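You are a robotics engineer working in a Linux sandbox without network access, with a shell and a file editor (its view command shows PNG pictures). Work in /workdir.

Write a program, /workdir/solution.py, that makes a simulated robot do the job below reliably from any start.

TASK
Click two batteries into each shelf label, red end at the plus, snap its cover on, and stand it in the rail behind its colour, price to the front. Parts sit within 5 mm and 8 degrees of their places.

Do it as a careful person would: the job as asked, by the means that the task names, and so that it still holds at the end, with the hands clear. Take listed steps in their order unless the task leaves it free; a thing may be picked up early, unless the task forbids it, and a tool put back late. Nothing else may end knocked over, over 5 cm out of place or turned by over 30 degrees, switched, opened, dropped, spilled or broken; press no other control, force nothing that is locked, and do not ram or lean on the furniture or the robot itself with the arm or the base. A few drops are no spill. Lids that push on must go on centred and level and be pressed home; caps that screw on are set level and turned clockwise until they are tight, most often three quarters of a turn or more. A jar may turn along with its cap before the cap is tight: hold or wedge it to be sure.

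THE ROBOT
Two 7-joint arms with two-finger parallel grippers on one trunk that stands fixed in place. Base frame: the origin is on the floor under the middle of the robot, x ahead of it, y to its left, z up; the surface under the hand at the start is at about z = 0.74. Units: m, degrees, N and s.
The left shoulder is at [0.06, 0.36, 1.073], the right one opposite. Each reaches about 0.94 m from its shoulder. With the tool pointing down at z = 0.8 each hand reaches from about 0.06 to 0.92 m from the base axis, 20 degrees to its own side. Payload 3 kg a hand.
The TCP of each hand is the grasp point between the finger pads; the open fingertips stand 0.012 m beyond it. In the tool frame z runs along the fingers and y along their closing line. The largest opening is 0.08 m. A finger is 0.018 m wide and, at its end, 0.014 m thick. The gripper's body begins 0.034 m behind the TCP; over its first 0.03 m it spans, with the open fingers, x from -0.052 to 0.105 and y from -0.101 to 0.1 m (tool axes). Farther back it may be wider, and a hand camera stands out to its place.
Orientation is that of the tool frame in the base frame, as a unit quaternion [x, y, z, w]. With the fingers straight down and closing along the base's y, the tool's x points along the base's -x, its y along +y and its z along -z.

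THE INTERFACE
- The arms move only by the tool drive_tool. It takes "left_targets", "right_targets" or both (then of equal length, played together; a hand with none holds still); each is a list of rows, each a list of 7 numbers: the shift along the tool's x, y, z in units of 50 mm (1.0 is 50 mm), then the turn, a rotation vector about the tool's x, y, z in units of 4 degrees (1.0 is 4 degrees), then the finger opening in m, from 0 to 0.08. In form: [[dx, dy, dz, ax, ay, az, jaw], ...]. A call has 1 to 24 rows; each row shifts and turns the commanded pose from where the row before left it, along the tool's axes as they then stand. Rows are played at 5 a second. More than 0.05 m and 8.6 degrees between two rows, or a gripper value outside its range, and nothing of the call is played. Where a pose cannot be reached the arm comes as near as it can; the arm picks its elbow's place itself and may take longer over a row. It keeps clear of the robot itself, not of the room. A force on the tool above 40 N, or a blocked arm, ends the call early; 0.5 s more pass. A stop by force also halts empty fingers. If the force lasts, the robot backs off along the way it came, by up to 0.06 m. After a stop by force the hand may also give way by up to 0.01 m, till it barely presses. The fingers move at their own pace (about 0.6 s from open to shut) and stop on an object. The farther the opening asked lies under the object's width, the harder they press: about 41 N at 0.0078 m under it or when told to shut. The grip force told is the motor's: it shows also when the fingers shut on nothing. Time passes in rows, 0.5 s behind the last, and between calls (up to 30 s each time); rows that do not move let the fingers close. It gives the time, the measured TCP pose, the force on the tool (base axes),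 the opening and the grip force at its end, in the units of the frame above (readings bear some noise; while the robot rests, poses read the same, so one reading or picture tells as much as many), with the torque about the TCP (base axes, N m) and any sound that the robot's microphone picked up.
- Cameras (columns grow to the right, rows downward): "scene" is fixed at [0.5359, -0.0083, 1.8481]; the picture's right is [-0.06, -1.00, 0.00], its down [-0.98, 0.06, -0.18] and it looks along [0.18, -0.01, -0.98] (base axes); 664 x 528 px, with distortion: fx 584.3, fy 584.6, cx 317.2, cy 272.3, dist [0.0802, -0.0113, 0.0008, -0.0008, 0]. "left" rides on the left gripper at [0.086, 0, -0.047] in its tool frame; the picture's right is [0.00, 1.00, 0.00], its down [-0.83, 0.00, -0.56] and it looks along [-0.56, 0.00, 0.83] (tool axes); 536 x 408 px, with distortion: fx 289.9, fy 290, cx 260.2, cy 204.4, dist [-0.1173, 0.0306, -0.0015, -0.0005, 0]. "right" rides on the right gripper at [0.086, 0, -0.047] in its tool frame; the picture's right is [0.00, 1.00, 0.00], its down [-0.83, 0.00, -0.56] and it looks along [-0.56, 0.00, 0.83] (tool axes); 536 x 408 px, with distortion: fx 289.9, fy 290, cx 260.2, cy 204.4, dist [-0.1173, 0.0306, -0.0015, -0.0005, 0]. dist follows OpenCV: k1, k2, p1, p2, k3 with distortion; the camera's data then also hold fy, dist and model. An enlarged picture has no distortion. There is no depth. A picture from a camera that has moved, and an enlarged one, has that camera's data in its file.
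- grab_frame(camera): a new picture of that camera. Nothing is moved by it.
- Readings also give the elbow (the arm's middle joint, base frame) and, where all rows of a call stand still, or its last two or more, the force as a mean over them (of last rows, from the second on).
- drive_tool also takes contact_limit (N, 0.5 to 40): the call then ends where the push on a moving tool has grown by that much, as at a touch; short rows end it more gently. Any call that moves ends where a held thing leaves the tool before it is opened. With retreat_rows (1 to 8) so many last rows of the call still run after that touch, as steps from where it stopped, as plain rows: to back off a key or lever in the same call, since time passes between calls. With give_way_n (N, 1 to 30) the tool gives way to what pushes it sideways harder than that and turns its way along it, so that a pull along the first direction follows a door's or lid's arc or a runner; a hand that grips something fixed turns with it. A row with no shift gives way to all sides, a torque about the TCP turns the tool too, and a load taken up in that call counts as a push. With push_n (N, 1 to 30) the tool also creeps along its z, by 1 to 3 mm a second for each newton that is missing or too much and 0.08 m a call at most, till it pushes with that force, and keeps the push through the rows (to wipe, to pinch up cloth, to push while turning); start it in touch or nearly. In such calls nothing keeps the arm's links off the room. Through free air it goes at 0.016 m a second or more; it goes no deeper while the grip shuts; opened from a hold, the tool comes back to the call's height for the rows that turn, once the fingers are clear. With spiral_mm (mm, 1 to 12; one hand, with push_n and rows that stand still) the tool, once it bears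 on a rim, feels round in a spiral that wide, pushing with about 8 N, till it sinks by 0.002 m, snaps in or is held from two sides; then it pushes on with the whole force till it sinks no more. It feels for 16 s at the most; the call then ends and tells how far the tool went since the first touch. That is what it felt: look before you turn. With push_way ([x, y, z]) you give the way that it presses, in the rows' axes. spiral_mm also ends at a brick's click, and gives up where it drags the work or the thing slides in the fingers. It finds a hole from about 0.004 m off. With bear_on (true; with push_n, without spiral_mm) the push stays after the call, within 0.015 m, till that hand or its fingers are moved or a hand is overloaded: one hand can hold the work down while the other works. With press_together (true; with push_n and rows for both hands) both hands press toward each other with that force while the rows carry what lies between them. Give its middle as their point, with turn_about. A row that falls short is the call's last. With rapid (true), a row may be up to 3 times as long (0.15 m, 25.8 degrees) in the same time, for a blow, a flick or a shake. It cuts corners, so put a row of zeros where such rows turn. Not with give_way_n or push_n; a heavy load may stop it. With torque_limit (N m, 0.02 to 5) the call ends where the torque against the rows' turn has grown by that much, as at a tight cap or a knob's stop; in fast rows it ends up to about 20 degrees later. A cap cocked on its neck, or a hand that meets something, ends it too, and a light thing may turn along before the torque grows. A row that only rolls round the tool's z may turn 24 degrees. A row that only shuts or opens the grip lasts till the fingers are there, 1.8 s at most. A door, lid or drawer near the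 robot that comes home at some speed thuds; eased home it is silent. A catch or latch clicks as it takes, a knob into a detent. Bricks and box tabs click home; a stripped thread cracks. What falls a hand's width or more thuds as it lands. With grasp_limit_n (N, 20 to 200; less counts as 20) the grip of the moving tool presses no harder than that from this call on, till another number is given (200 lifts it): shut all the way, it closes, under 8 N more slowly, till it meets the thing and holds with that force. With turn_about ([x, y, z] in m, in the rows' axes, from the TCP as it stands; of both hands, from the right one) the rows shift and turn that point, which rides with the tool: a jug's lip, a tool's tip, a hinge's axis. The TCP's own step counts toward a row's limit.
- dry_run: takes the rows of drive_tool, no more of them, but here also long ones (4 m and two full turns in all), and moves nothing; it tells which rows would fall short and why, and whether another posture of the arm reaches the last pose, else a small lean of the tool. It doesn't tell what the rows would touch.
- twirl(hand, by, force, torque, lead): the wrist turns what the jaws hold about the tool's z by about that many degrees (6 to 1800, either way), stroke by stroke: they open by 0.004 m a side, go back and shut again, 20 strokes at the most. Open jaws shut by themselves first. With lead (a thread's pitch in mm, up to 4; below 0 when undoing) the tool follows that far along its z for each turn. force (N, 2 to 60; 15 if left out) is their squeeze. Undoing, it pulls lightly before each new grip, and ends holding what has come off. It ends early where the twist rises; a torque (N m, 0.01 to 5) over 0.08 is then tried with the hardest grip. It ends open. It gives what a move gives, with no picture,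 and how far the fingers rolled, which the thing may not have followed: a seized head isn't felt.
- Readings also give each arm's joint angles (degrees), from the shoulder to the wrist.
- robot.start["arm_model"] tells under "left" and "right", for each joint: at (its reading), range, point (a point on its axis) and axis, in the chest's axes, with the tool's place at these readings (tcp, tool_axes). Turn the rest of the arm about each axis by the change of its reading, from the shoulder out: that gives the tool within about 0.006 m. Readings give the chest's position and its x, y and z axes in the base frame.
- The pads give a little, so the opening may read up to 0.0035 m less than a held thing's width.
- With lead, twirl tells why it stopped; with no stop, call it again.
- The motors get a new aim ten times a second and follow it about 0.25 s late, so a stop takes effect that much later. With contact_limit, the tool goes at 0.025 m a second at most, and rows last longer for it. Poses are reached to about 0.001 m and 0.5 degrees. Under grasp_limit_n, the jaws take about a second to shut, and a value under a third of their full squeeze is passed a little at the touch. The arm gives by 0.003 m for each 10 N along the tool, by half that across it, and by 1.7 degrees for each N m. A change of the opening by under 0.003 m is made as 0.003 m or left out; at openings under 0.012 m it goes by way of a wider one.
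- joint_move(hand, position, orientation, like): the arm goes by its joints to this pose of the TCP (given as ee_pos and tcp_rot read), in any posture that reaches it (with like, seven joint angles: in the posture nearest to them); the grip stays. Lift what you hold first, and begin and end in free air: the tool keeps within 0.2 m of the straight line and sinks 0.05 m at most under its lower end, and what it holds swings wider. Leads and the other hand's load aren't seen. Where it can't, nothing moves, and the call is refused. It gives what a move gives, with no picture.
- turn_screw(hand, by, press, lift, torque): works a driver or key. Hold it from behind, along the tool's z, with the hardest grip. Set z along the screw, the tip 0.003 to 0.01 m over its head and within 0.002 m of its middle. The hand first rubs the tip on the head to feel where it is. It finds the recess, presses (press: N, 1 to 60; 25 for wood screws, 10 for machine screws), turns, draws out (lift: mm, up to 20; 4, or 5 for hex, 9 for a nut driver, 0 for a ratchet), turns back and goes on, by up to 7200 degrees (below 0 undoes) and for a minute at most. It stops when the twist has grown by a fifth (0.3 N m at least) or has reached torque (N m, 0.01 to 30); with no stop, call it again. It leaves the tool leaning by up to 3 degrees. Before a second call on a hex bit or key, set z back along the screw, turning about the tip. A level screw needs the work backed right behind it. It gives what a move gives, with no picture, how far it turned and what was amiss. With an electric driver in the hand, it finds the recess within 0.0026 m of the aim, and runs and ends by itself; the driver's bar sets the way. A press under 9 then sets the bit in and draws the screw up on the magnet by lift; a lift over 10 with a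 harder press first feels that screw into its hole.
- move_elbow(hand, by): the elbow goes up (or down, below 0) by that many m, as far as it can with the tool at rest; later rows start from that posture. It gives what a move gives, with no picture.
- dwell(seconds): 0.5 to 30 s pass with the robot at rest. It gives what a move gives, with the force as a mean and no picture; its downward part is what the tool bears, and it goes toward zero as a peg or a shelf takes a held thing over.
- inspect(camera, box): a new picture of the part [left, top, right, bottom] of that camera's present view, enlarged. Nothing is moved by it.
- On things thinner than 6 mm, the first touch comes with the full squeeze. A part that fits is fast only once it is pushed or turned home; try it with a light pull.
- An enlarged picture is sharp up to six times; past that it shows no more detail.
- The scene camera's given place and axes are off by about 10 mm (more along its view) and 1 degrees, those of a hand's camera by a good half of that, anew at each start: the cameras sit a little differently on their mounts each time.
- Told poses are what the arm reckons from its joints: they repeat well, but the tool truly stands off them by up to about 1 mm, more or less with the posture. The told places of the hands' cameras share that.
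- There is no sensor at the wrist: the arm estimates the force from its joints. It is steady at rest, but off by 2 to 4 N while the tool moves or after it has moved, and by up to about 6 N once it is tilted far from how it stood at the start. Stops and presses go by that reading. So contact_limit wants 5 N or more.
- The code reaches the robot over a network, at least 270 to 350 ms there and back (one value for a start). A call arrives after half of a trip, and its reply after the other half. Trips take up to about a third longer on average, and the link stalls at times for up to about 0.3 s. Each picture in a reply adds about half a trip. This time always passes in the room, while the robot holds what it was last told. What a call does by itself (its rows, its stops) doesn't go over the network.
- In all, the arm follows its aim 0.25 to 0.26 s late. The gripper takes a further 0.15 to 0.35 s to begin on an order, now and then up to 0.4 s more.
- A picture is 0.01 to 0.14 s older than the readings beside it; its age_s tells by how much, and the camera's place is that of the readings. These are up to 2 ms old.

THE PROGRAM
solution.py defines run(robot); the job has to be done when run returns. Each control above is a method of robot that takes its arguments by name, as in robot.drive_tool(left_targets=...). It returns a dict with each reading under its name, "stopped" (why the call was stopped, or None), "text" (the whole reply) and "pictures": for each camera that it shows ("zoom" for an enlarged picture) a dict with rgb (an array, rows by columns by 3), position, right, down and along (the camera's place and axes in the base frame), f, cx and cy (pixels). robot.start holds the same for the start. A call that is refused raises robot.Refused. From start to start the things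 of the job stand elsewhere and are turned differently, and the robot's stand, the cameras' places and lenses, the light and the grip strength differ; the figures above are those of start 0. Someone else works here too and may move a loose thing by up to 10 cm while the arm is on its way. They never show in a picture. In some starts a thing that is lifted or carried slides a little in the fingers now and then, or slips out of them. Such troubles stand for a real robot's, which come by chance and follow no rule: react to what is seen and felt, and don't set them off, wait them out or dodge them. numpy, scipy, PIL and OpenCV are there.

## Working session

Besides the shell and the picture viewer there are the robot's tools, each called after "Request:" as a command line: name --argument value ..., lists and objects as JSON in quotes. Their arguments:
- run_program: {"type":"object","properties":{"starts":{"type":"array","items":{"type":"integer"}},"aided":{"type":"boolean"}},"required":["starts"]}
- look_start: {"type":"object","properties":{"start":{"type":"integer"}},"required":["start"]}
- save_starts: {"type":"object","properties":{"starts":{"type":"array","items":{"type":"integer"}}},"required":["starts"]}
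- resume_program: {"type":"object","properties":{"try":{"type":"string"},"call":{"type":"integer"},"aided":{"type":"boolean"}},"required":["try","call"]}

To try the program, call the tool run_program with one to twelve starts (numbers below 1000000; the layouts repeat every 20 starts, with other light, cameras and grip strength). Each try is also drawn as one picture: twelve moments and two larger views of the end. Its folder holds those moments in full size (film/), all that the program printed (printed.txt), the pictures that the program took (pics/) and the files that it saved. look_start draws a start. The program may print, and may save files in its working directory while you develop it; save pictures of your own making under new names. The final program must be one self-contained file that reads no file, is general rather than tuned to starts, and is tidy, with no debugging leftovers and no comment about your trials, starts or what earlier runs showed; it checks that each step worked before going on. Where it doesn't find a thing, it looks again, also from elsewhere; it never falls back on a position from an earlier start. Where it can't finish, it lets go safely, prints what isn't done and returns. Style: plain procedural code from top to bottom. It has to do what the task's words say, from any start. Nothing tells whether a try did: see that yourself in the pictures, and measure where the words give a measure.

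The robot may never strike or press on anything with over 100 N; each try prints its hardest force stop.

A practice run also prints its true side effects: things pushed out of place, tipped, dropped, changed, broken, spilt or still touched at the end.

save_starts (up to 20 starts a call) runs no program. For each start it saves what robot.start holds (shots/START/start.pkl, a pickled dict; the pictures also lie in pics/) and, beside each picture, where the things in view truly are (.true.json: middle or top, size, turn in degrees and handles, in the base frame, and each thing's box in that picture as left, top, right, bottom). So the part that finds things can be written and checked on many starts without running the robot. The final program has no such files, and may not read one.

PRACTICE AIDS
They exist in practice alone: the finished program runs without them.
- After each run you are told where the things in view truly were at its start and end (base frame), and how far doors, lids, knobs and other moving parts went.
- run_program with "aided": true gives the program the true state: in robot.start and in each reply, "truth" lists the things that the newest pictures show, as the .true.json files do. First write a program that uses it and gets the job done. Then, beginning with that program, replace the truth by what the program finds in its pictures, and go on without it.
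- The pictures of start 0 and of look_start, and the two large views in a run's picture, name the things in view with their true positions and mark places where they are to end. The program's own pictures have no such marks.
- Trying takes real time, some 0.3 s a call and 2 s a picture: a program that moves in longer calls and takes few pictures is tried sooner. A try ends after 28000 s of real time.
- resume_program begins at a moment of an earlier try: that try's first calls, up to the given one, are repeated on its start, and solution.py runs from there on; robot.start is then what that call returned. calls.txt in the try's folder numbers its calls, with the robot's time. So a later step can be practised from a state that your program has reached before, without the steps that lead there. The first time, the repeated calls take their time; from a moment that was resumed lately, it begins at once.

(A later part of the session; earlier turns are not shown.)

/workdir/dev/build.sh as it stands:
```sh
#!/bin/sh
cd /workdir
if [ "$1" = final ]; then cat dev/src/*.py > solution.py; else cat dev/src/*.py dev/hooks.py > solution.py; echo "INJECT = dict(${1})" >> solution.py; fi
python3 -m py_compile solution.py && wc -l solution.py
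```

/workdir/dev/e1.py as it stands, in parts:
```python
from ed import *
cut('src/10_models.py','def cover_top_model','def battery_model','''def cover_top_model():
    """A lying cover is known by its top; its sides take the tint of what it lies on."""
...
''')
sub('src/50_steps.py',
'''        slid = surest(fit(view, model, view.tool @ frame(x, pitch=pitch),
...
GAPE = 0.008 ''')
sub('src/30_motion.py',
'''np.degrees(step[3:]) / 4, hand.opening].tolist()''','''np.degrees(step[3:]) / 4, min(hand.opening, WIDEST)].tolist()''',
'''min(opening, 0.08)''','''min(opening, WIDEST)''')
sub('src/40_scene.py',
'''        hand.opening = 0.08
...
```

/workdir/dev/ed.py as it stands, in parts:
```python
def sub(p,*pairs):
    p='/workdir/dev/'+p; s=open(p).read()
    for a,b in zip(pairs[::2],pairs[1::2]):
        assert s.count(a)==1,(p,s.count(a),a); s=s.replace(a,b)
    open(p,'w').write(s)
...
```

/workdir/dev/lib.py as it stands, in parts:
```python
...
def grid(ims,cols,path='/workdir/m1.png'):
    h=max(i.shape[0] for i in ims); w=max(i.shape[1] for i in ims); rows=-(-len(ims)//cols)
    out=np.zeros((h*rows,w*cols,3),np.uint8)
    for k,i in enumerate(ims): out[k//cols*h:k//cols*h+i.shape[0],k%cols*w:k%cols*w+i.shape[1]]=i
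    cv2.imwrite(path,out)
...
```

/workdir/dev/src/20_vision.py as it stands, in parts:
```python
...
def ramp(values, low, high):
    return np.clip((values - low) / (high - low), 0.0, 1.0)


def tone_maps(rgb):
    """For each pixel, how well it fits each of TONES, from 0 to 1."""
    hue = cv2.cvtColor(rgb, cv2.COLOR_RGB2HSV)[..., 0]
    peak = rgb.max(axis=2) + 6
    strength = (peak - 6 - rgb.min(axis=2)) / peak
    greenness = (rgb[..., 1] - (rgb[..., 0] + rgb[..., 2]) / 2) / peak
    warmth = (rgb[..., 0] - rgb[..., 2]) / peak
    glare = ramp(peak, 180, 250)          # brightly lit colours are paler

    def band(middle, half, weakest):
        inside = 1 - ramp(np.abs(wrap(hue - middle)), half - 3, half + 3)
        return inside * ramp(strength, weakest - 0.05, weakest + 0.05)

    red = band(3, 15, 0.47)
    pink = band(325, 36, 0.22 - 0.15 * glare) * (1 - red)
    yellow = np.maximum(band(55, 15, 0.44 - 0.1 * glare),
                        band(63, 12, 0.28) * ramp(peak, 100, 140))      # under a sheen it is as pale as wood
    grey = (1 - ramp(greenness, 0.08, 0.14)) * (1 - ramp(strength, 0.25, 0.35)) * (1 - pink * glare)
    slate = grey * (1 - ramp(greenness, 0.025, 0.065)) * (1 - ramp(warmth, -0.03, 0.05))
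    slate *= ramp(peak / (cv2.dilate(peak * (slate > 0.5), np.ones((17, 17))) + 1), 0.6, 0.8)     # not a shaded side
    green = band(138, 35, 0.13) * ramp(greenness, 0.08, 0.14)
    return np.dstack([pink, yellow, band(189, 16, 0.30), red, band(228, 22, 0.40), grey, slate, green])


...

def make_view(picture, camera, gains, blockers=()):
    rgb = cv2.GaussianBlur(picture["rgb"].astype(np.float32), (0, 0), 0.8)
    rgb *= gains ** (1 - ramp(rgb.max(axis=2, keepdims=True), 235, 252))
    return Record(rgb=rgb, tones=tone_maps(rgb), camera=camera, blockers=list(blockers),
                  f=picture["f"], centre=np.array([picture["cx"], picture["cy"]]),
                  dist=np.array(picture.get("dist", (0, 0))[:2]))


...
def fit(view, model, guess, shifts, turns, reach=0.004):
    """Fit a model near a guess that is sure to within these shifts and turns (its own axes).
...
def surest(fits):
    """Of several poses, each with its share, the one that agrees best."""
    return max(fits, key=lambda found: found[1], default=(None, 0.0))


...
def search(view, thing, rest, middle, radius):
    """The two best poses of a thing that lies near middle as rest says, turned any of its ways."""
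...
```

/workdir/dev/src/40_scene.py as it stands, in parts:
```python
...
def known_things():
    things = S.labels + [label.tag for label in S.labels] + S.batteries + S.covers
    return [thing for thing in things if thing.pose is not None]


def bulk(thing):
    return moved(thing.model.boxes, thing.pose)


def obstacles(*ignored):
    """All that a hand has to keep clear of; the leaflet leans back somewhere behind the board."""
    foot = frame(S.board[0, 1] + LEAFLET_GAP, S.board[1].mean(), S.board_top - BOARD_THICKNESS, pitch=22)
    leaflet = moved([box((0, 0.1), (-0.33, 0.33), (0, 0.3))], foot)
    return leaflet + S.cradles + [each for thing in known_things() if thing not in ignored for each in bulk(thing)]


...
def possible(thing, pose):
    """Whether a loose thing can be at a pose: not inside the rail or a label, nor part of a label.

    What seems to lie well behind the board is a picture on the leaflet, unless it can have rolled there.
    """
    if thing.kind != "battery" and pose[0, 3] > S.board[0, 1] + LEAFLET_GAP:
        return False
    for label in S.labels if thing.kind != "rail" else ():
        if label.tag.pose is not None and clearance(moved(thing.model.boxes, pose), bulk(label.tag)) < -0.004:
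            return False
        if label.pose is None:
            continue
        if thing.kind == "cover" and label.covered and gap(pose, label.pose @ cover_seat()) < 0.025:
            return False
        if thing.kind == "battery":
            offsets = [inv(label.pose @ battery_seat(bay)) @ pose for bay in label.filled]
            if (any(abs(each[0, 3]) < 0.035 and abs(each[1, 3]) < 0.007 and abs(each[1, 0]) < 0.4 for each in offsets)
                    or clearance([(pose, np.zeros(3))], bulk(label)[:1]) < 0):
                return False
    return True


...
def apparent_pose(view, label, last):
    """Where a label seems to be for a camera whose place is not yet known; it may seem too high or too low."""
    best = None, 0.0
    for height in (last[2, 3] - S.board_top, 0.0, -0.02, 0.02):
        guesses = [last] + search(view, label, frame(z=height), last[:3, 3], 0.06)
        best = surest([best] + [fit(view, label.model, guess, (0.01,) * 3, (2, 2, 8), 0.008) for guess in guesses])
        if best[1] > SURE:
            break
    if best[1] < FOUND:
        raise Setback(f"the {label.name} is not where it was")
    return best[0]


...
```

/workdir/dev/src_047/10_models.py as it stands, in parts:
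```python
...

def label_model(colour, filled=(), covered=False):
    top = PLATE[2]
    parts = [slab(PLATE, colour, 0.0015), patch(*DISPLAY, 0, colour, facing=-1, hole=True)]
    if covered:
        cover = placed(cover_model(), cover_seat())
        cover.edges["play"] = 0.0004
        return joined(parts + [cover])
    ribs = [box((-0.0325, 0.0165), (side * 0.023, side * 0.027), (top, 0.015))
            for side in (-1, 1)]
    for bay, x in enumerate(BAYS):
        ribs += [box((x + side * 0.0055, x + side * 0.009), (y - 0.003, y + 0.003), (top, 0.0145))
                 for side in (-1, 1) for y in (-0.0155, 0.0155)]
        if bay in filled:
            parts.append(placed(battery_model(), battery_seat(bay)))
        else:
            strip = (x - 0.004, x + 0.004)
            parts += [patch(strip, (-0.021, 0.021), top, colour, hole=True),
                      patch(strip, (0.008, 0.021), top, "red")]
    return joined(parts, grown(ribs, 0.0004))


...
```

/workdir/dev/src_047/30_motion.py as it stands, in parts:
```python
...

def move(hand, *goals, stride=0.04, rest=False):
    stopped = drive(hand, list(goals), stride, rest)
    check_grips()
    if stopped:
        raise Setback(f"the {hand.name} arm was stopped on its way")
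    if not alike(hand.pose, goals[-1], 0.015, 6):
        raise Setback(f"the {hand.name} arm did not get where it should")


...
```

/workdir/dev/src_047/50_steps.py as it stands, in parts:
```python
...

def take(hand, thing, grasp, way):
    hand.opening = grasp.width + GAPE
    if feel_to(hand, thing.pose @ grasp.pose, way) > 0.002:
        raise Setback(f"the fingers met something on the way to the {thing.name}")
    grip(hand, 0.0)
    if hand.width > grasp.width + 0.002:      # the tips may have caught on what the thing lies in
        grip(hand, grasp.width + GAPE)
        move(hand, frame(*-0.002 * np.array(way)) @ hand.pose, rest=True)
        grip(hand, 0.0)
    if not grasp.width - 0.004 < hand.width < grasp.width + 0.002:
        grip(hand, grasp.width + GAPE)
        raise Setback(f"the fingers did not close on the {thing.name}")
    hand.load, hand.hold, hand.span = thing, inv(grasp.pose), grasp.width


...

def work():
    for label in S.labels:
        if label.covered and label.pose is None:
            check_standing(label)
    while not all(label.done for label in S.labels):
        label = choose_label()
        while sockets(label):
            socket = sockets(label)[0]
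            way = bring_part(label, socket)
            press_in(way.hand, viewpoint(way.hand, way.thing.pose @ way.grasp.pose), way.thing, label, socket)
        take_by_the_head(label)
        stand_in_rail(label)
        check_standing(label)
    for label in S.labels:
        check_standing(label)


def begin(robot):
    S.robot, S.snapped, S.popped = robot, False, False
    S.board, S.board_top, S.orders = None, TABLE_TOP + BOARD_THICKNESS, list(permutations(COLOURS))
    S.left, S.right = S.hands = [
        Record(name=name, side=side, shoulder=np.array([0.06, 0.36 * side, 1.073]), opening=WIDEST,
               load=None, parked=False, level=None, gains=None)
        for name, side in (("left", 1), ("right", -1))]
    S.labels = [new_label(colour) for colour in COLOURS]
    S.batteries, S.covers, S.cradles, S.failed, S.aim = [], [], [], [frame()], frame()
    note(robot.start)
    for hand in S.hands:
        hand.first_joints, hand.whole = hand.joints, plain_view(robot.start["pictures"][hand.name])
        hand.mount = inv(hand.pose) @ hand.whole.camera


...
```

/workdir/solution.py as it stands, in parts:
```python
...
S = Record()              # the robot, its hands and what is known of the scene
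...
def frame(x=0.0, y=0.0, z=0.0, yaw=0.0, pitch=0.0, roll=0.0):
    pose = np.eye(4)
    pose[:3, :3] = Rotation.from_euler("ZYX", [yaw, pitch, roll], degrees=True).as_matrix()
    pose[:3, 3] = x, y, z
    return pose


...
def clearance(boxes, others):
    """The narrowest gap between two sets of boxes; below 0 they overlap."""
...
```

```bash
cd /workdir/dev; cat > /tmp/e.py <<'EOF'
from ed import *
sub('src/20_vision.py','''    slate *= ramp(peak / (cv2.dilate(peak * (slate > 0.5), np.ones((17, 17))) + 1), 0.6, 0.8)     # not a shaded side
''','''    brightest = cv2.dilate(peak * (slate > 0.5), np.ones((17, 17))) + 1
    slate *= ramp(peak / brightest, 0.6, 0.8)                           # a cover's top, not its shaded side
''','''def make_view(picture, camera, gains, blockers=()):
''','''def make_view(picture, camera, gains, blockers=()):
    """A picture made ready for fitting; the blockers are boxes that hide what is behind them."""
''')
sub('src/40_scene.py','''            if (any(abs(each[0, 3]) < 0.035 and abs(each[1, 3]) < 0.007 and abs(each[1, 0]) < 0.4 for each in offsets)
                    or clearance([(pose, np.zeros(3))], bulk(label)[:1]) < 0):
                return False
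''','''            in_line = [each for each in offsets if abs(each[1, 3]) < 0.007 and abs(each[1, 0]) < 0.4]
            if (any(abs(each[0, 3]) < 0.035 for each in in_line)
                    or clearance([(pose, np.zeros(3))], bulk(label)[:1]) < 0):
                return False
''','''    return leaflet + S.cradles + [each for thing in known_things() if thing not in ignored for each in bulk(thing)]
''','''    things = [thing for thing in known_things() if thing not in ignored]
    return leaflet + S.cradles + [each for thing in things for each in bulk(thing)]
''','''        guesses = [last] + search(view, label, frame(z=height), last[:3, 3], 0.06)
        best = surest([best] + [fit(view, label.model, guess, (0.01,) * 3, (2, 2, 8), 0.008) for guess in guesses])
''','''        for guess in [last] + search(view, label, frame(z=height), last[:3, 3], 0.06):
            best = surest([best, fit(view, label.model, guess, (0.01,) * 3, (2, 2, 8), 0.008)])
''')
sub('src/30_motion.py','''def move(hand, *goals, stride=0.04, rest=False):
''','''def move(hand, *goals, stride=0.04, rest=False):
    """Go through these poses, and make sure that the hand has arrived with what it holds."""
''')
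sub('src/10_models.py','''def label_model(colour, filled=(), covered=False):
''','''def label_model(colour, filled=(), covered=False):
    """A label with batteries in the filled bays; an empty bay shows a dark strip with a red plus end."""
''')
sub('src/50_steps.py','''def take(hand, thing, grasp, way):
''','''def take(hand, thing, grasp, way):
    """Come up to a thing along this way, close the fingers, and make sure that they hold it."""
''','''def work():
''','''def work():
    """Finish the labels one after another, and look at all of them once more at the end."""
''','''def begin(robot):
''','''def begin(robot):
    """Set up the record of the hands and of the scene, of which nothing is known yet."""
''')
EOF
PYTHONPATH=. python3 /tmp/e.py; cd ..; sh dev/build.sh final; cp -r dev/src dev/src_050; md5sum solution.py; grep -n -i "debug\|start [0-9]\|trial\|earlier run\|pickle\|open(" solution.py
```

```text
1583 solution.py
5cbf9daa20875ae602dcfcb254cc4940  solution.py
462:        def errors(trial):
463:            off = misfit(view, match, guess @ nudge(trial * spread))[match.found]
464:            return np.r_[0.5 * softened(off / slack), trial]
```

Request:
run_program --starts '[1000,1001,1002,1003,1004,1005,1006,1007,1008,1009,1010,1011]'

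```text
start 1000: the program ran to its end; ended at 798 s after 427 calls; force stops 0; side effects: none; picture: runs/050_start1000/film.png
truly, at the start (base frame, m): shelf label middle [0.699, -0.201, 0.755], turned 154.0 degrees; shelf label middle [0.7, 0.026, 0.755], turned 81.0 degrees; shelf label middle [0.686, -0.1, 0.755], turned 90.0 degrees; battery middle [0.813, 0.26, 0.761], turned -90.0 degrees; battery middle [0.813, 0.16, 0.761], turned 90.0 degrees; battery cover middle [0.826, -0.377, 0.755], turned 46.0 degrees; battery middle [0.733, 0.26, 0.761], turned 90.0 degrees; battery middle [0.733, 0.16, 0.761], turned -90.0 degrees; battery cover middle [0.733, -0.46, 0.755], turned -90.0 degrees; battery middle [0.653, 0.26, 0.761], turned -90.0 degrees; battery middle [0.653, 0.16, 0.761], turned 90.0 degrees; battery cover middle [0.643, -0.36, 0.755], turned -90.0 degrees; green kit board middle [0.733, -0.1, 0.749], turned -90.0 degrees; label rail middle [0.828, -0.1, 0.761], turned -90.0 degrees
truly, at the end (base frame, m): shelf label middle [0.833, -0.005, 0.798], turned 90.0 degrees; shelf label middle [0.833, -0.1, 0.798], turned 90.0 degrees; shelf label middle [0.833, -0.195, 0.798], turned 90.0 degrees; battery middle [0.84, -0.005, 0.816], turned 90.0 degrees; battery middle [0.839, -0.005, 0.795], turned 90.0 degrees; battery cover middle [0.841, -0.005, 0.806], turned -90.0 degrees; battery middle [0.838, -0.195, 0.795], turned 90.0 degrees; battery middle [0.839, -0.1, 0.795], turned 90.0 degrees; battery cover middle [0.841, -0.195, 0.805], turned -90.0 degrees; battery middle [0.84, -0.195, 0.816], turned 90.0 degrees; battery middle [0.841, -0.1, 0.816], turned 90.0 degrees; battery cover middle [0.841, -0.1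, 0.805], turned -90.0 degrees

start 1001: the program ran to its end; ended at 1010 s after 519 calls; force stops 0; side effects: none; picture: runs/050_start1001/film.png
truly, at the start (base frame, m): shelf label middle [0.586, -0.26, 0.755], turned 90.0 degrees; shelf label middle [0.586, -0.04, 0.755], turned 90.0 degrees; shelf label middle [0.586, -0.15, 0.755], turned 90.0 degrees; battery middle [0.713, 0.21, 0.761], turned -90.0 degrees; battery middle [0.713, 0.11, 0.761], turned 90.0 degrees; battery cover middle [0.723, -0.41, 0.755], turned -90.0 degrees; battery middle [0.633, 0.21, 0.761], turned 90.0 degrees; battery middle [0.633, 0.11, 0.761], turned -90.0 degrees; battery cover middle [0.635, -0.545, 0.755], turned 105.0 degrees; battery middle [0.553, 0.21, 0.761], turned -90.0 degrees; battery middle [0.553, 0.11, 0.761], turned 90.0 degrees; battery cover middle [0.543, -0.41, 0.755], turned -90.0 degrees; green kit board middle [0.633, -0.15, 0.749], turned -90.0 degrees; label rail middle [0.728, -0.15, 0.761], turned -90.0 degrees; shelf label leaflet middle [0.955, -0.221, 0.873], turned -101.0 degrees
truly, at the end (base frame, m): shelf label middle [0.733, -0.055, 0.798], turned 90.0 degrees; shelf label middle [0.733, -0.149, 0.798], turned 90.0 degrees; shelf label middle [0.733, -0.244, 0.798], turned 90.0 degrees; battery middle [0.739, -0.055, 0.795], turned 90.0 degrees; battery middle [0.74, -0.055, 0.816], turned 90.0 degrees; battery cover middle [0.741, -0.244, 0.805], turned -90.0 degrees; battery cover middle [0.741, -0.055, 0.806], turned 90.0 degrees; battery cover middle [0.741, -0.149, 0.806], turned -90.0 degrees; green kit board middle [0.633, -0.15, 0.749], turned -90.0 degrees
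Looking again: the battery has slipped out of the left hand.
Looking again: the battery has slipped out of the left hand.

start 1002: the program ran to its end; ended at 803 s after 425 calls; force stops 0; side effects: none; picture: runs/050_start1002/film.png
truly, at the start (base frame, m): shelf label middle [0.678, -0.163, 0.755], turned 157.0 degrees; shelf label middle [0.686, 0.06, 0.755], turned 90.0 degrees; shelf label middle [0.686, -0.05, 0.755], turned 90.0 degrees; battery middle [0.813, 0.31, 0.761], turned -90.0 degrees; battery middle [0.813, 0.21, 0.761], turned 90.0 degrees; battery cover middle [0.823, -0.31, 0.755], turned -90.0 degrees; battery middle [0.733, 0.31, 0.761], turned 90.0 degrees; battery middle [0.733, 0.21, 0.761], turned -90.0 degrees; battery cover middle [0.728, -0.355, 0.755], turned 54.0 degrees; battery middle [0.653, 0.31, 0.761], turned -90.0 degrees; battery middle [0.653, 0.21, 0.761], turned 90.0 degrees; battery cover middle [0.643, -0.31, 0.755], turned -90.0 degrees
truly, at the end (base frame, m): shelf label middle [0.833, 0.045, 0.798], turned 90.0 degrees; shelf label middle [0.833, -0.05, 0.798], turned 90.0 degrees; shelf label middle [0.833, -0.145, 0.798], turned 90.0 degrees; battery middle [0.84, 0.045, 0.816], turned 90.0 degrees; battery middle [0.839, 0.045, 0.795], turned 90.0 degrees; battery cover middle [0.841, 0.045, 0.805], turned -90.0 degrees; battery middle [0.839, -0.145, 0.795], turned 90.0 degrees; battery middle [0.84, -0.145, 0.816], turned 90.0 degrees; battery cover middle [0.841, -0.145, 0.806], turned -90.0 degrees; battery middle [0.839, -0.05, 0.795], turned 90.0 degrees; battery middle [0.84, -0.05, 0.816], turned 90.0 degrees; battery cover middle [0.841, -0.05, 0.806], turned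 -90.0 degrees

start 1003: the program ran to its end; ended at 823 s after 425 calls; force stops 0; side effects: none; picture: runs/050_start1003/film.png
truly, at the start (base frame, m): shelf label middle [0.586, -0.21, 0.755], turned 90.0 degrees; shelf label middle [0.586, 0.01, 0.755], turned 90.0 degrees; shelf label middle [0.596, -0.083, 0.755], turned 24.0 degrees; battery middle [0.713, 0.26, 0.761], turned -90.0 degrees; battery middle [0.713, 0.16, 0.761], turned 90.0 degrees; battery cover middle [0.723, -0.36, 0.755], turned -90.0 degrees; battery middle [0.633, 0.26, 0.761], turned 90.0 degrees; battery middle [0.633, 0.16, 0.761], turned -90.0 degrees; battery cover middle [0.636, -0.411, 0.755], turned 113.0 degrees; battery middle [0.553, 0.26, 0.761], turned -90.0 degrees; battery middle [0.553, 0.16, 0.761], turned 90.0 degrees; battery cover middle [0.543, -0.36, 0.755], turned -90.0 degrees; green kit board middle [0.633, -0.1, 0.749], turned -90.0 degrees; label rail middle [0.728, -0.1, 0.761], turned -90.0 degrees
truly, at the end (base frame, m): shelf label middle [0.733, -0.005, 0.798], turned 90.0 degrees; shelf label middle [0.733, -0.099, 0.798], turned 90.0 degrees; shelf label middle [0.733, -0.195, 0.798], turned 90.0 degrees; battery middle [0.739, -0.005, 0.795], turned 90.0 degrees; battery middle [0.74, -0.005, 0.816], turned 90.0 degrees; battery cover middle [0.741, -0.005, 0.805], turned -90.0 degrees; battery middle [0.739, -0.195, 0.795], turned 90.0 degrees; battery middle [0.74, -0.195, 0.816], turned 90.0 degrees; battery cover middle [0.741, -0.195, 0.806], turned 90.0 degrees; battery middle [0.739, -0.099, 0.795], turned 90.0 degrees; battery middle [0.74, -0.099, 0.816], turned 90.0 degrees; battery cover middle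 [0.741, -0.099, 0.805], turned -90.0 degrees

start 1004: the program ran to its end; ended at 1487 s after 702 calls; force stops 0; side effects: none; picture: runs/050_start1004/film.png
truly, at the start (base frame, m): shelf label middle [0.536, -0.26, 0.755], turned 90.0 degrees; shelf label middle [0.538, -0.016, 0.755], turned -140.0 degrees; shelf label middle [0.537, -0.128, 0.755], turned -91.0 degrees; battery middle [0.663, 0.21, 0.761], turned -90.0 degrees; battery middle [0.663, 0.11, 0.761], turned 90.0 degrees; battery cover middle [0.666, -0.438, 0.755], turned -69.0 degrees; battery middle [0.583, 0.21, 0.761], turned 90.0 degrees; battery middle [0.583, 0.11, 0.761], turned -90.0 degrees; battery cover middle [0.575, -0.503, 0.755], turned 61.0 degrees; battery middle [0.503, 0.21, 0.761], turned -90.0 degrees; battery middle [0.503, 0.11, 0.761], turned 90.0 degrees; battery cover middle [0.493, -0.41, 0.755], turned -90.0 degrees; green kit board middle [0.583, -0.15, 0.749], turned -90.0 degrees; label rail middle [0.678, -0.15, 0.761], turned -90.0 degrees
truly, at the end (base frame, m): shelf label middle [0.685, -0.055, 0.798], turned 90.0 degrees; shelf label middle [0.684, -0.15, 0.798], turned 90.0 degrees; shelf label middle [0.684, -0.245, 0.798], turned 90.0 degrees; battery middle [0.69, -0.055, 0.795], turned 90.0 degrees; battery middle [0.69, -0.245, 0.795], turned 90.0 degrees; battery cover middle [0.693, -0.055, 0.805], turned -90.0 degrees; battery middle [0.691, -0.245, 0.816], turned 90.0 degrees; battery middle [0.691, -0.055, 0.816], turned 90.0 degrees; battery cover middle [0.692, -0.245, 0.806], turned -90.0 degrees; battery cover middle [0.692, -0.15, 0.806], turned -90.0 degrees; green kit board middle [0.583, -0.15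, 0.749], turned -90.0 degrees; label rail middle [0.679, -0.15, 0.761], turned -90.0 degrees
Looking again: the yellow label does not go into its pocket.
Looking again: the yellow label is not in the right hand as it should be.
Looking again: the yellow label is not in the right hand as it should be.
Looking again: the yellow label is not in the right hand as it should be.
Looking again: the yellow label is not in the right hand as it should be.
Looking again: the yellow label is not in the right hand as it should be.
Looking again: the yellow label is not in the right hand as it should be.
Looking again: the yellow label is not in the right hand as it should be.
Looking again: the yellow label is not in the right hand as it should be.
Looking again: the yellow label is not in the right hand as it should be.
Looking again: the yellow label is not in the right hand as it should be.
Looking again: the yellow label is not in the right hand as it should be.
Looking again: the yellow label is not in the right hand as it should be.
Looking again: the yellow label is not in the right hand as it should be.
Looking again: the yellow label is not in the right hand as it should be.
Looking again: the yellow label is not in the right hand as it should be.
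Looking again: the yellow label is not in the right hand as it should be.
Looking again: the yellow label is not in the right hand as it should be.
Looking again: the yellow label is not in the right hand as it should be.
Looking again: the yellow label is not in the right hand as it should be.
Looking again: the yellow label is not in the right hand as it should be.
Looking again: the yellow label is not in the right hand as it should be.
Looking again: the battery has slipped out of the left hand.

start 1005: the program ran to its end; ended at 830 s after 424 calls; force stops 0; side effects: none; picture: runs/050_start1005/film.png
truly, at the start (base frame, m): shelf label middle [0.586, -0.26, 0.755], turned 90.0 degrees; shelf label middle [0.596, -0.054, 0.755], turned -2.0 degrees; shelf label middle [0.586, -0.15, 0.755], turned 90.0 degrees; battery middle [0.713, 0.21, 0.761], turned -90.0 degrees; battery middle [0.713, 0.11, 0.761], turned 90.0 degrees; battery cover middle [0.732, -0.427, 0.755], turned 31.0 degrees; battery middle [0.633, 0.21, 0.761], turned 90.0 degrees; battery middle [0.633, 0.11, 0.761], turned -90.0 degrees; battery cover middle [0.634, -0.453, 0.755], turned 15.0 degrees; battery middle [0.553, 0.21, 0.761], turned -90.0 degrees; battery middle [0.553, 0.11, 0.761], turned 90.0 degrees; battery cover middle [0.543, -0.41, 0.755], turned -90.0 degrees; green kit board middle [0.633, -0.15, 0.749], turned -90.0 degrees; label rail middle [0.728, -0.15, 0.761], turned -90.0 degrees
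truly, at the end (base frame, m): shelf label middle [0.733, -0.056, 0.798], turned 90.0 degrees; shelf label middle [0.733, -0.149, 0.798], turned 90.0 degrees; shelf label middle [0.733, -0.246, 0.798], turned 90.0 degrees; battery middle [0.739, -0.056, 0.795], turned 90.0 degrees; battery middle [0.74, -0.056, 0.816], turned 90.0 degrees; battery cover middle [0.741, -0.056, 0.806], turned -90.0 degrees; battery middle [0.739, -0.246, 0.795], turned 90.0 degrees; battery middle [0.739, -0.149, 0.795], turned 90.0 degrees; battery cover middle [0.741, -0.246, 0.805], turned -90.0 degrees; battery middle [0.74, -0.246, 0.816], turned 90.0 degrees; battery middle [0.74, -0.149, 0.816], turned 90.0 degrees; battery cover middle [0.741, -0.149, 0.805], turned -90.0 degrees; green kit board middle [0.633, -0.15, 0.749], turned -90.0 degrees

start 1006: the program ran to its end; ended at 886 s after 458 calls; force stops 0; side effects: none; picture: runs/050_start1006/film.png
truly, at the start (base frame, m): shelf label middle [0.573, -0.234, 0.755], turned 67.0 degrees; shelf label middle [0.594, -0.009, 0.755], turned 65.0 degrees; shelf label middle [0.586, -0.15, 0.755], turned 90.0 degrees; battery middle [0.713, 0.21, 0.761], turned -90.0 degrees; battery middle [0.713, 0.11, 0.761], turned 90.0 degrees; battery cover middle [0.73, -0.434, 0.755], turned 8.0 degrees; battery middle [0.633, 0.21, 0.761], turned 90.0 degrees; battery middle [0.633, 0.11, 0.761], turned -90.0 degrees; battery cover middle [0.639, -0.547, 0.755], turned -61.0 degrees; battery middle [0.553, 0.21, 0.761], turned -90.0 degrees; battery middle [0.553, 0.11, 0.761], turned 90.0 degrees; battery cover middle [0.557, -0.42, 0.755], turned -114.0 degrees; green kit board middle [0.633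, -0.15, 0.749], turned -90.0 degrees; label rail middle [0.728, -0.15, 0.761], turned -90.0 degrees
truly, at the end (base frame, m): shelf label middle [0.733, -0.055, 0.798], turned 90.0 degrees; shelf label middle [0.733, -0.15, 0.798], turned 90.0 degrees; shelf label middle [0.733, -0.244, 0.798], turned 90.0 degrees; battery middle [0.739, -0.055, 0.795], turned 90.0 degrees; battery middle [0.74, -0.055, 0.816], turned 90.0 degrees; battery cover middle [0.741, -0.244, 0.806], turned -90.0 degrees; battery middle [0.739, -0.244, 0.795], turned 90.0 degrees; battery middle [0.739, -0.15, 0.795], turned 90.0 degrees; battery cover middle [0.741, -0.055, 0.806], turned -90.0 degrees; battery middle [0.74, -0.244, 0.816], turned 90.0 degrees; battery middle [0.74, -0.15, 0.816], turned 90.0 degrees; battery cover middle [0.741, -0.15, 0.806], turned 90.0 degrees; green kit board middle [0.633, -0.15, 0.749], turned -90.0 degrees
Looking again: the cover is not where it was.

start 1007: the program ran to its end; ended at 818 s after 423 calls; force stops 0; side effects: none; picture: runs/050_start1007/film.png
truly, at the start (base frame, m): shelf label middle [0.536, -0.26, 0.755], turned 90.0 degrees; shelf label middle [0.536, -0.04, 0.755], turned 90.0 degrees; shelf label middle [0.539, -0.126, 0.755], turned 84.0 degrees; battery middle [0.663, 0.21, 0.761], turned -90.0 degrees; battery middle [0.663, 0.11, 0.761], turned 90.0 degrees; battery cover middle [0.689, -0.444, 0.755], turned 21.0 degrees; battery middle [0.583, 0.21, 0.761], turned 90.0 degrees; battery middle [0.583, 0.11, 0.761], turned -90.0 degrees; battery cover middle [0.583, -0.51, 0.755], turned -90.0 degrees; battery middle [0.503, 0.21, 0.761], turned -90.0 degrees; battery middle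 [0.503, 0.11, 0.761], turned 90.0 degrees; battery cover middle [0.476, -0.425, 0.755], turned -166.0 degrees; green kit board middle [0.583, -0.15, 0.749], turned -90.0 degrees; label rail middle [0.678, -0.15, 0.761], turned -90.0 degrees; shelf label leaflet middle [0.93, -0.194, 0.873], turned -82.0 degrees
truly, at the end (base frame, m): shelf label middle [0.683, -0.054, 0.798], turned 90.0 degrees; shelf label middle [0.683, -0.149, 0.798], turned 90.0 degrees; shelf label middle [0.683, -0.244, 0.798], turned 90.0 degrees; battery middle [0.689, -0.054, 0.795], turned 90.0 degrees; battery middle [0.69, -0.054, 0.816], turned 90.0 degrees; battery cover middle [0.691, -0.054, 0.806], turned -90.0 degrees; battery middle [0.689, -0.244, 0.795], turned 90.0 degrees; battery middle [0.689, -0.149, 0.795], turned 90.0 degrees; battery cover middle [0.691, -0.244, 0.806], turned -90.0 degrees; battery middle [0.69, -0.244, 0.816], turned 90.0 degrees; battery middle [0.69, -0.149, 0.816], turned 90.0 degrees; battery cover middle [0.691, -0.149, 0.806], turned 90.0 degrees; green kit board middle [0.583, -0.15, 0.749], turned -90.0 degrees; label rail middle [0.678, -0.15, 0.761], turned -90.0 degrees

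start 1008: the program ran to its end; ended at 912 s after 464 calls; force stops 0; side effects: none; picture: runs/050_start1008/film.png
truly, at the start (base frame, m): shelf label middle [0.487, -0.182, 0.755], turned -87.0 degrees; shelf label middle [0.505, 0.046, 0.755], turned -20.0 degrees; shelf label middle [0.486, -0.1, 0.755], turned 90.0 degrees; battery middle [0.613, 0.26, 0.761], turned -90.0 degrees; battery middle [0.613, 0.16, 0.761], turned 90.0 degrees; battery cover middle [0.605, -0.351, 0.755], turned -13.0 degrees; battery middle [0.533, 0.26, 0.761], turned 90.0 degrees; battery middle [0.533, 0.16, 0.761], turned -90.0 degrees; battery cover middle [0.523, -0.511, 0.755], turned 32.0 degrees; battery middle [0.453, 0.26, 0.761], turned -90.0 degrees; battery middle [0.453, 0.16, 0.761], turned 90.0 degrees; battery cover middle [0.443, -0.36, 0.755], turned -90.0 degrees; label rail middle [0.628, -0.1, 0.761], turned -90.0 degrees; green kit board middle [0.533, -0.1, 0.749], turned -90.0 degrees; shelf label leaflet middle [0.856, -0.01, 0.873], turned -81.0 degrees
truly, at the end (base frame, m): shelf label middle [0.633, -0.005, 0.798], turned 90.0 degrees; shelf label middle [0.633, -0.1, 0.798], turned 90.0 degrees; shelf label middle [0.633, -0.195, 0.798], turned 90.0 degrees; battery middle [0.639, -0.005, 0.795], turned 90.0 degrees; battery middle [0.64, -0.005, 0.816], turned 90.0 degrees; battery cover middle [0.641, -0.195, 0.806], turned -90.0 degrees; battery cover middle [0.641, -0.005, 0.806], turned -90.0 degrees; battery cover middle [0.641, -0.1, 0.806], turned -90.0 degrees; green kit board middle [0.533, -0.1, 0.749], turned -90.0 degrees
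Looking again: the teal label has slipped out of the left hand.

start 1009: the program ran to its end; ended at 820 s after 424 calls; force stops 0; side effects: none; picture: runs/050_start1009/film.png
truly, at the start (base frame, m): shelf label middle [0.636, -0.31, 0.755], turned 90.0 degrees; shelf label middle [0.643, -0.07, 0.755], turned -57.0 degrees; shelf label middle [0.659, -0.207, 0.755], turned -163.0 degrees; battery middle [0.763, 0.16, 0.761], turned -90.0 degrees; battery middle [0.763, 0.06, 0.761], turned 90.0 degrees; battery cover middle [0.761, -0.489, 0.755], turned -24.0 degrees; battery middle [0.683, 0.16, 0.761], turned 90.0 degrees; battery middle [0.683, 0.06, 0.761], turned -90.0 degrees; battery cover middle [0.682, -0.608, 0.755], turned -88.0 degrees; battery middle [0.603, 0.16, 0.761], turned -90.0 degrees; battery middle [0.603, 0.06, 0.761], turned 90.0 degrees; battery cover middle [0.609, -0.467, 0.755], turned -95.0 degrees; green kit board middle [0.683, -0.2, 0.749], turned -90.0 degrees; label rail middle [0.778, -0.2, 0.761], turned -90.0 degrees
truly, at the end (base frame, m): shelf label middle [0.783, -0.104, 0.798], turned 90.0 degrees; shelf label middle [0.783, -0.2, 0.798], turned 90.0 degrees; shelf label middle [0.783, -0.294, 0.798], turned 90.0 degrees; battery middle [0.79, -0.104, 0.816], turned 90.0 degrees; battery middle [0.789, -0.104, 0.795], turned 90.0 degrees; battery cover middle [0.791, -0.294, 0.806], turned -90.0 degrees; battery middle [0.789, -0.294, 0.795], turned 90.0 degrees; battery middle [0.79, -0.294, 0.816], turned 90.0 degrees; battery cover middle [0.791, -0.104, 0.805], turned -90.0 degrees; battery middle [0.789, -0.2, 0.795], turned 90.0 degrees; battery middle [0.79, -0.2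, 0.816], turned 90.0 degrees; battery cover middle [0.791, -0.2, 0.805], turned -90.0 degrees; green kit board middle [0.683, -0.2, 0.749], turned -90.0 degrees

start 1010: the program ran to its end; ended at 916 s after 461 calls; force stops 0; side effects: none; picture: runs/050_start1010/film.png
truly, at the start (base frame, m): shelf label middle [0.586, -0.21, 0.755], turned 90.0 degrees; shelf label middle [0.575, -0.015, 0.755], turned -79.0 degrees; shelf label middle [0.586, -0.1, 0.755], turned 90.0 degrees; battery middle [0.713, 0.26, 0.761], turned -90.0 degrees; battery middle [0.713, 0.16, 0.761], turned 90.0 degrees; battery cover middle [0.723, -0.36, 0.755], turned -90.0 degrees; battery middle [0.633, 0.26, 0.761], turned 90.0 degrees; battery middle [0.633, 0.16, 0.761], turned -90.0 degrees; battery cover middle [0.62, -0.4, 0.755], turned 178.0 degrees; battery middle [0.553, 0.26, 0.761], turned -90.0 degrees; battery middle [0.553, 0.16, 0.761], turned 90.0 degrees; battery cover middle [0.543, -0.36, 0.755], turned -90.0 degrees; green kit board middle [0.633, -0.1, 0.749], turned -90.0 degrees; label rail middle [0.728, -0.1, 0.761], turned -90.0 degrees
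truly, at the end (base frame, m): shelf label middle [0.733, -0.005, 0.798], turned 90.0 degrees; shelf label middle [0.733, -0.1, 0.798], turned 90.0 degrees; shelf label middle [0.733, -0.195, 0.798], turned 90.0 degrees; battery middle [0.739, -0.005, 0.795], turned 90.0 degrees; battery middle [0.74, -0.005, 0.816], turned 90.0 degrees; battery cover middle [0.741, -0.005, 0.806], turned -90.0 degrees; battery middle [0.739, -0.195, 0.795], turned 90.0 degrees; battery middle [0.74, -0.195, 0.816], turned 90.0 degrees; battery cover middle [0.741, -0.195, 0.806], turned 90.0 degrees; battery cover middle [0.741, -0.1, 0.806], turned -90.0 degrees; security tag middle [0.548, -0.79, 0.75], turned -110.0 degrees
Looking again: the battery has slipped out of the left hand.

start 1011: the program ran to its end; ended at 931 s after 450 calls; force stops 0; side effects: none; picture: runs/050_start1011/film.png
truly, at the start (base frame, m): shelf label middle [0.586, -0.36, 0.755], turned 90.0 degrees; shelf label middle [0.589, -0.162, 0.755], turned 167.0 degrees; shelf label middle [0.601, -0.25, 0.755], turned 86.0 degrees; battery middle [0.713, 0.11, 0.761], turned -90.0 degrees; battery middle [0.713, 0.01, 0.761], turned 90.0 degrees; battery cover middle [0.723, -0.51, 0.755], turned -90.0 degrees; battery middle [0.633, 0.11, 0.761], turned 90.0 degrees; battery middle [0.633, 0.01, 0.761], turned -90.0 degrees; battery cover middle [0.641, -0.586, 0.755], turned -131.0 degrees; battery middle [0.553, 0.11, 0.761], turned -90.0 degrees; battery middle [0.553, 0.01, 0.761], turned 90.0 degrees; battery cover middle [0.543, -0.51, 0.755], turned -90.0 degrees; green kit board middle [0.633, -0.25, 0.749], turned -90.0 degrees; label rail middle [0.728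, -0.25, 0.761], turned -90.0 degrees; shelf label leaflet middle [0.956, -0.318, 0.873], turned -99.0 degrees
truly, at the end (base frame, m): shelf label middle [0.733, -0.155, 0.798], turned 90.0 degrees; shelf label middle [0.733, -0.25, 0.798], turned 90.0 degrees; shelf label middle [0.733, -0.345, 0.798], turned 90.0 degrees; battery middle [0.739, -0.155, 0.795], turned 90.0 degrees; battery middle [0.74, -0.155, 0.816], turned 90.0 degrees; battery cover middle [0.741, -0.155, 0.806], turned -90.0 degrees; battery middle [0.739, -0.345, 0.795], turned 90.0 degrees; battery middle [0.739, -0.25, 0.795], turned 90.0 degrees; battery cover middle [0.742, -0.345, 0.806], turned 90.0 degrees; battery middle [0.74, -0.345, 0.816], turned 90.0 degrees; battery middle [0.74, -0.25, 0.816], turned 90.0 degrees; battery cover middle [0.741, -0.25, 0.806], turned -90.0 degrees; green kit board middle [0.633, -0.25, 0.749], turned -90.0 degrees; label rail middle [0.728, -0.25, 0.761], turned -90.0 degrees
Looking again: the yellow label is not where it was.
```

```bash
cd /workdir/runs/050_start1004; ls; ls pics | grep png | sed -n 25,70p | tr '\n' ' '; sed -n 135,175p calls.txt | cut -c1-200
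```

```text
calls.txt
film
film.png
pics
printed.txt
solution.py
073_zoom.png 082_zoom.png 091_zoom.png 097_zoom.png 100_zoom.png 109_zoom.png 118_zoom.png 123_zoom.png 128_zoom.png 138_zoom.png 147_zoom.png 154_zoom.png 157_zoom.png 168_zoom.png 182_zoom.png 191_zoom.png 200_zoom.png 209_zoom.png 218_zoom.png 227_zoom.png 235_zoom.png 244_zoom.png 253_zoom.png 262_zoom.png 270_zoom.png 279_zoom.png 288_zoom.png 296_zoom.png 305_zoom.png 313_zoom.png 322_zoom.png 331_zoom.png 339_zoom.png 348_zoom.png 356_zoom.png 365_zoom.png 373_zoom.png 393_left.png 395_left.png 398_right.png 400_right.png 403_zoom.png 405_zoom.png 407_zoom.png 409_zoom.png 411_zoom.png 135 284.0 s drive_tool
136 285.7 s drive_tool
137 287.1 s drive_tool
138 290.1 s drive_tool
139 294.6 s joint_move
140 296.4 s drive_tool
141 296.7 s inspect
142 298.4 s drive_tool
143 300.1 s drive_tool
144 301.6 s drive_tool
145 302.8 s drive_tool
146 304.7 s drive_tool
147 306.2 s drive_tool
148 308.1 s drive_tool
149 312.7 s drive_tool
150 317.7 s joint_move
151 322.6 s drive_tool
152 325.1 s drive_tool
153 325.5 s inspect
154 326.9 s drive_tool
155 328.5 s drive_tool
156 346.1 s drive_tool
157 347.6 s drive_tool
158 352.4 s drive_tool
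159 357.4 s joint_move
160 359.1 s drive_tool
161 359.5 s inspect
162 361.6 s drive_tool
163 363.1 s drive_tool
164 367.8 s drive_tool
165 370.5 s joint_move
166 372.2 s drive_tool
167 377.2 s joint_move
168 379.0 s drive_tool
169 379.4 s inspect
170 381.4 s drive_tool
171 382.9 s drive_tool
172 387.6 s drive_tool
173 390.3 s joint_move
174 392.0 s drive_tool
175 396.9 s joint_move
```

View /workdir/runs/050_start1004/film.png

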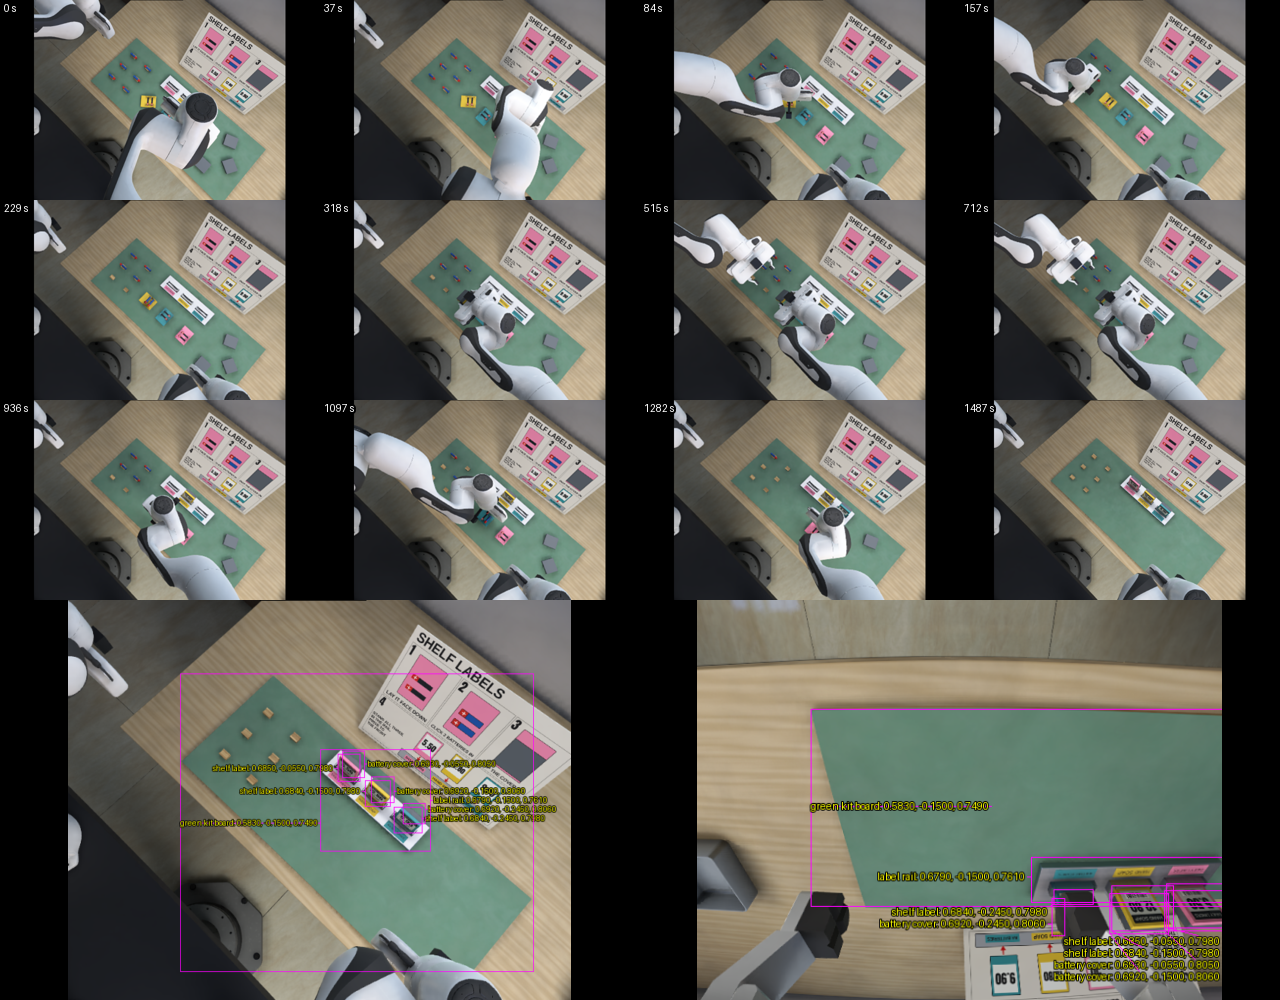

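```bash
cd /workdir/dev; cat > t60.py <<'EOF'
exec(open('lib2.py').read())
import sys
d=sys.argv[1]; ims=[]
for n in sys.argv[2:]:
    f=glob.glob('/workdir/runs/%s/pics/%03d_*.png'%(d,int(n)))[0]; im=cv2.imread(f); k=min(420/im.shape[1],330/im.shape[0]); im=cv2.resize(im,None,fx=k,fy=k,interpolation=cv2.INTER_AREA)
    im=(255*(im/255)**0.8).astype(np.uint8); cv2.putText(im,n,(4,16),0,0.55,(0,255,255),1,cv2.LINE_AA); ims.append(im)
grid(ims,3)
EOF
python3 t60.py 050_start1004 138 147 157 168 182 373; cd ..; sh dev/build.sh
```

```text
1703 solution.py
```

View /workdir/m1.png

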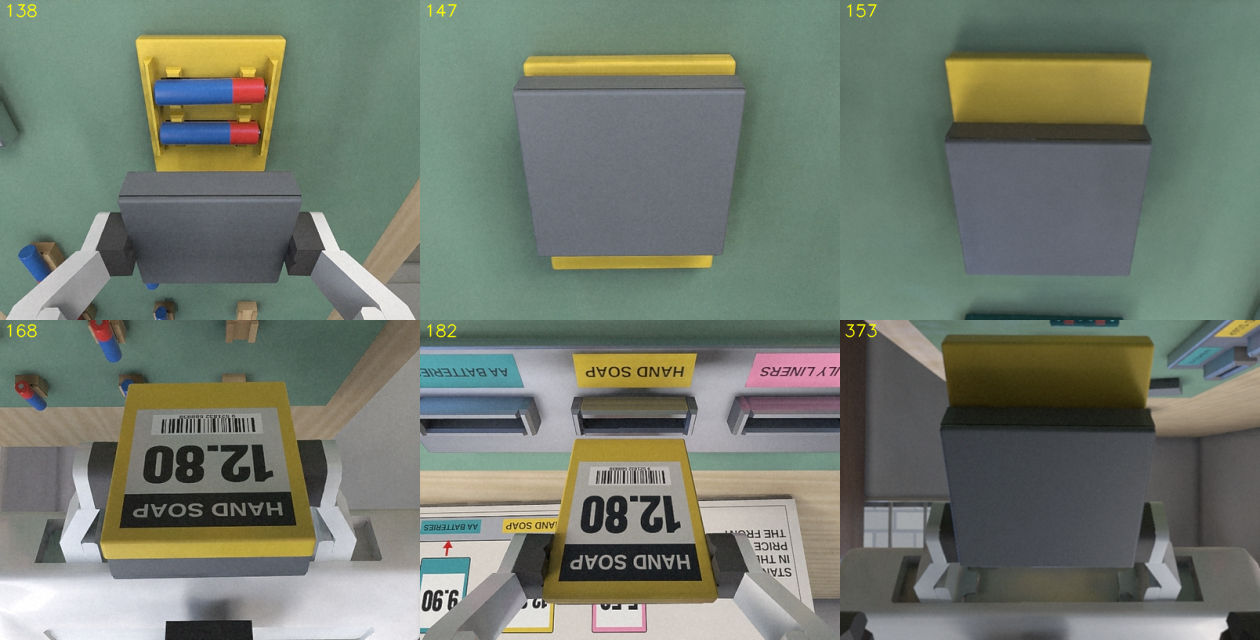

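Request:
run_program --starts '[1004]' --aided true

```text
start 1004: the program ran to its end; ended at 859 s after 453 calls; force stops 0; side effects: none; picture: runs/051_start1004/film.png
truly, at the start (base frame, m): shelf label middle [0.536, -0.26, 0.755], turned 90.0 degrees; shelf label middle [0.538, -0.016, 0.755], turned -140.0 degrees; shelf label middle [0.537, -0.128, 0.755], turned -91.0 degrees; battery middle [0.663, 0.21, 0.761], turned -90.0 degrees; battery middle [0.663, 0.11, 0.761], turned 90.0 degrees; battery cover middle [0.666, -0.438, 0.755], turned -69.0 degrees; battery middle [0.583, 0.21, 0.761], turned 90.0 degrees; battery middle [0.583, 0.11, 0.761], turned -90.0 degrees; battery cover middle [0.575, -0.503, 0.755], turned 61.0 degrees; battery middle [0.503, 0.21, 0.761], turned -90.0 degrees; battery middle [0.503, 0.11, 0.761], turned 90.0 degrees; battery cover middle [0.493, -0.41, 0.755], turned -90.0 degrees; green kit board middle [0.583, -0.15, 0.749], turned -90.0 degrees; label rail middle [0.678, -0.15, 0.761], turned -90.0 degrees
truly, at the end (base frame, m): shelf label middle [0.683, -0.054, 0.798], turned 90.0 degrees; shelf label middle [0.683, -0.151, 0.798], turned 90.0 degrees; shelf label middle [0.684, -0.245, 0.798], turned 90.0 degrees; battery middle [0.689, -0.054, 0.795], turned 90.0 degrees; battery middle [0.69, -0.054, 0.816], turned 90.0 degrees; battery cover middle [0.691, -0.054, 0.806], turned -90.0 degrees; battery cover middle [0.692, -0.245, 0.805], turned -90.0 degrees; battery cover middle [0.692, -0.151, 0.805], turned -90.0 degrees; green kit board middle [0.583, -0.15, 0.749], turned -90.0 degrees; label rail middle [0.678, -0.15, 0.761], turned -90.0 degrees
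Looking again: the teal label has slipped out of the left hand.
calls 453 looks 83 time 859.3 cpu 61
```

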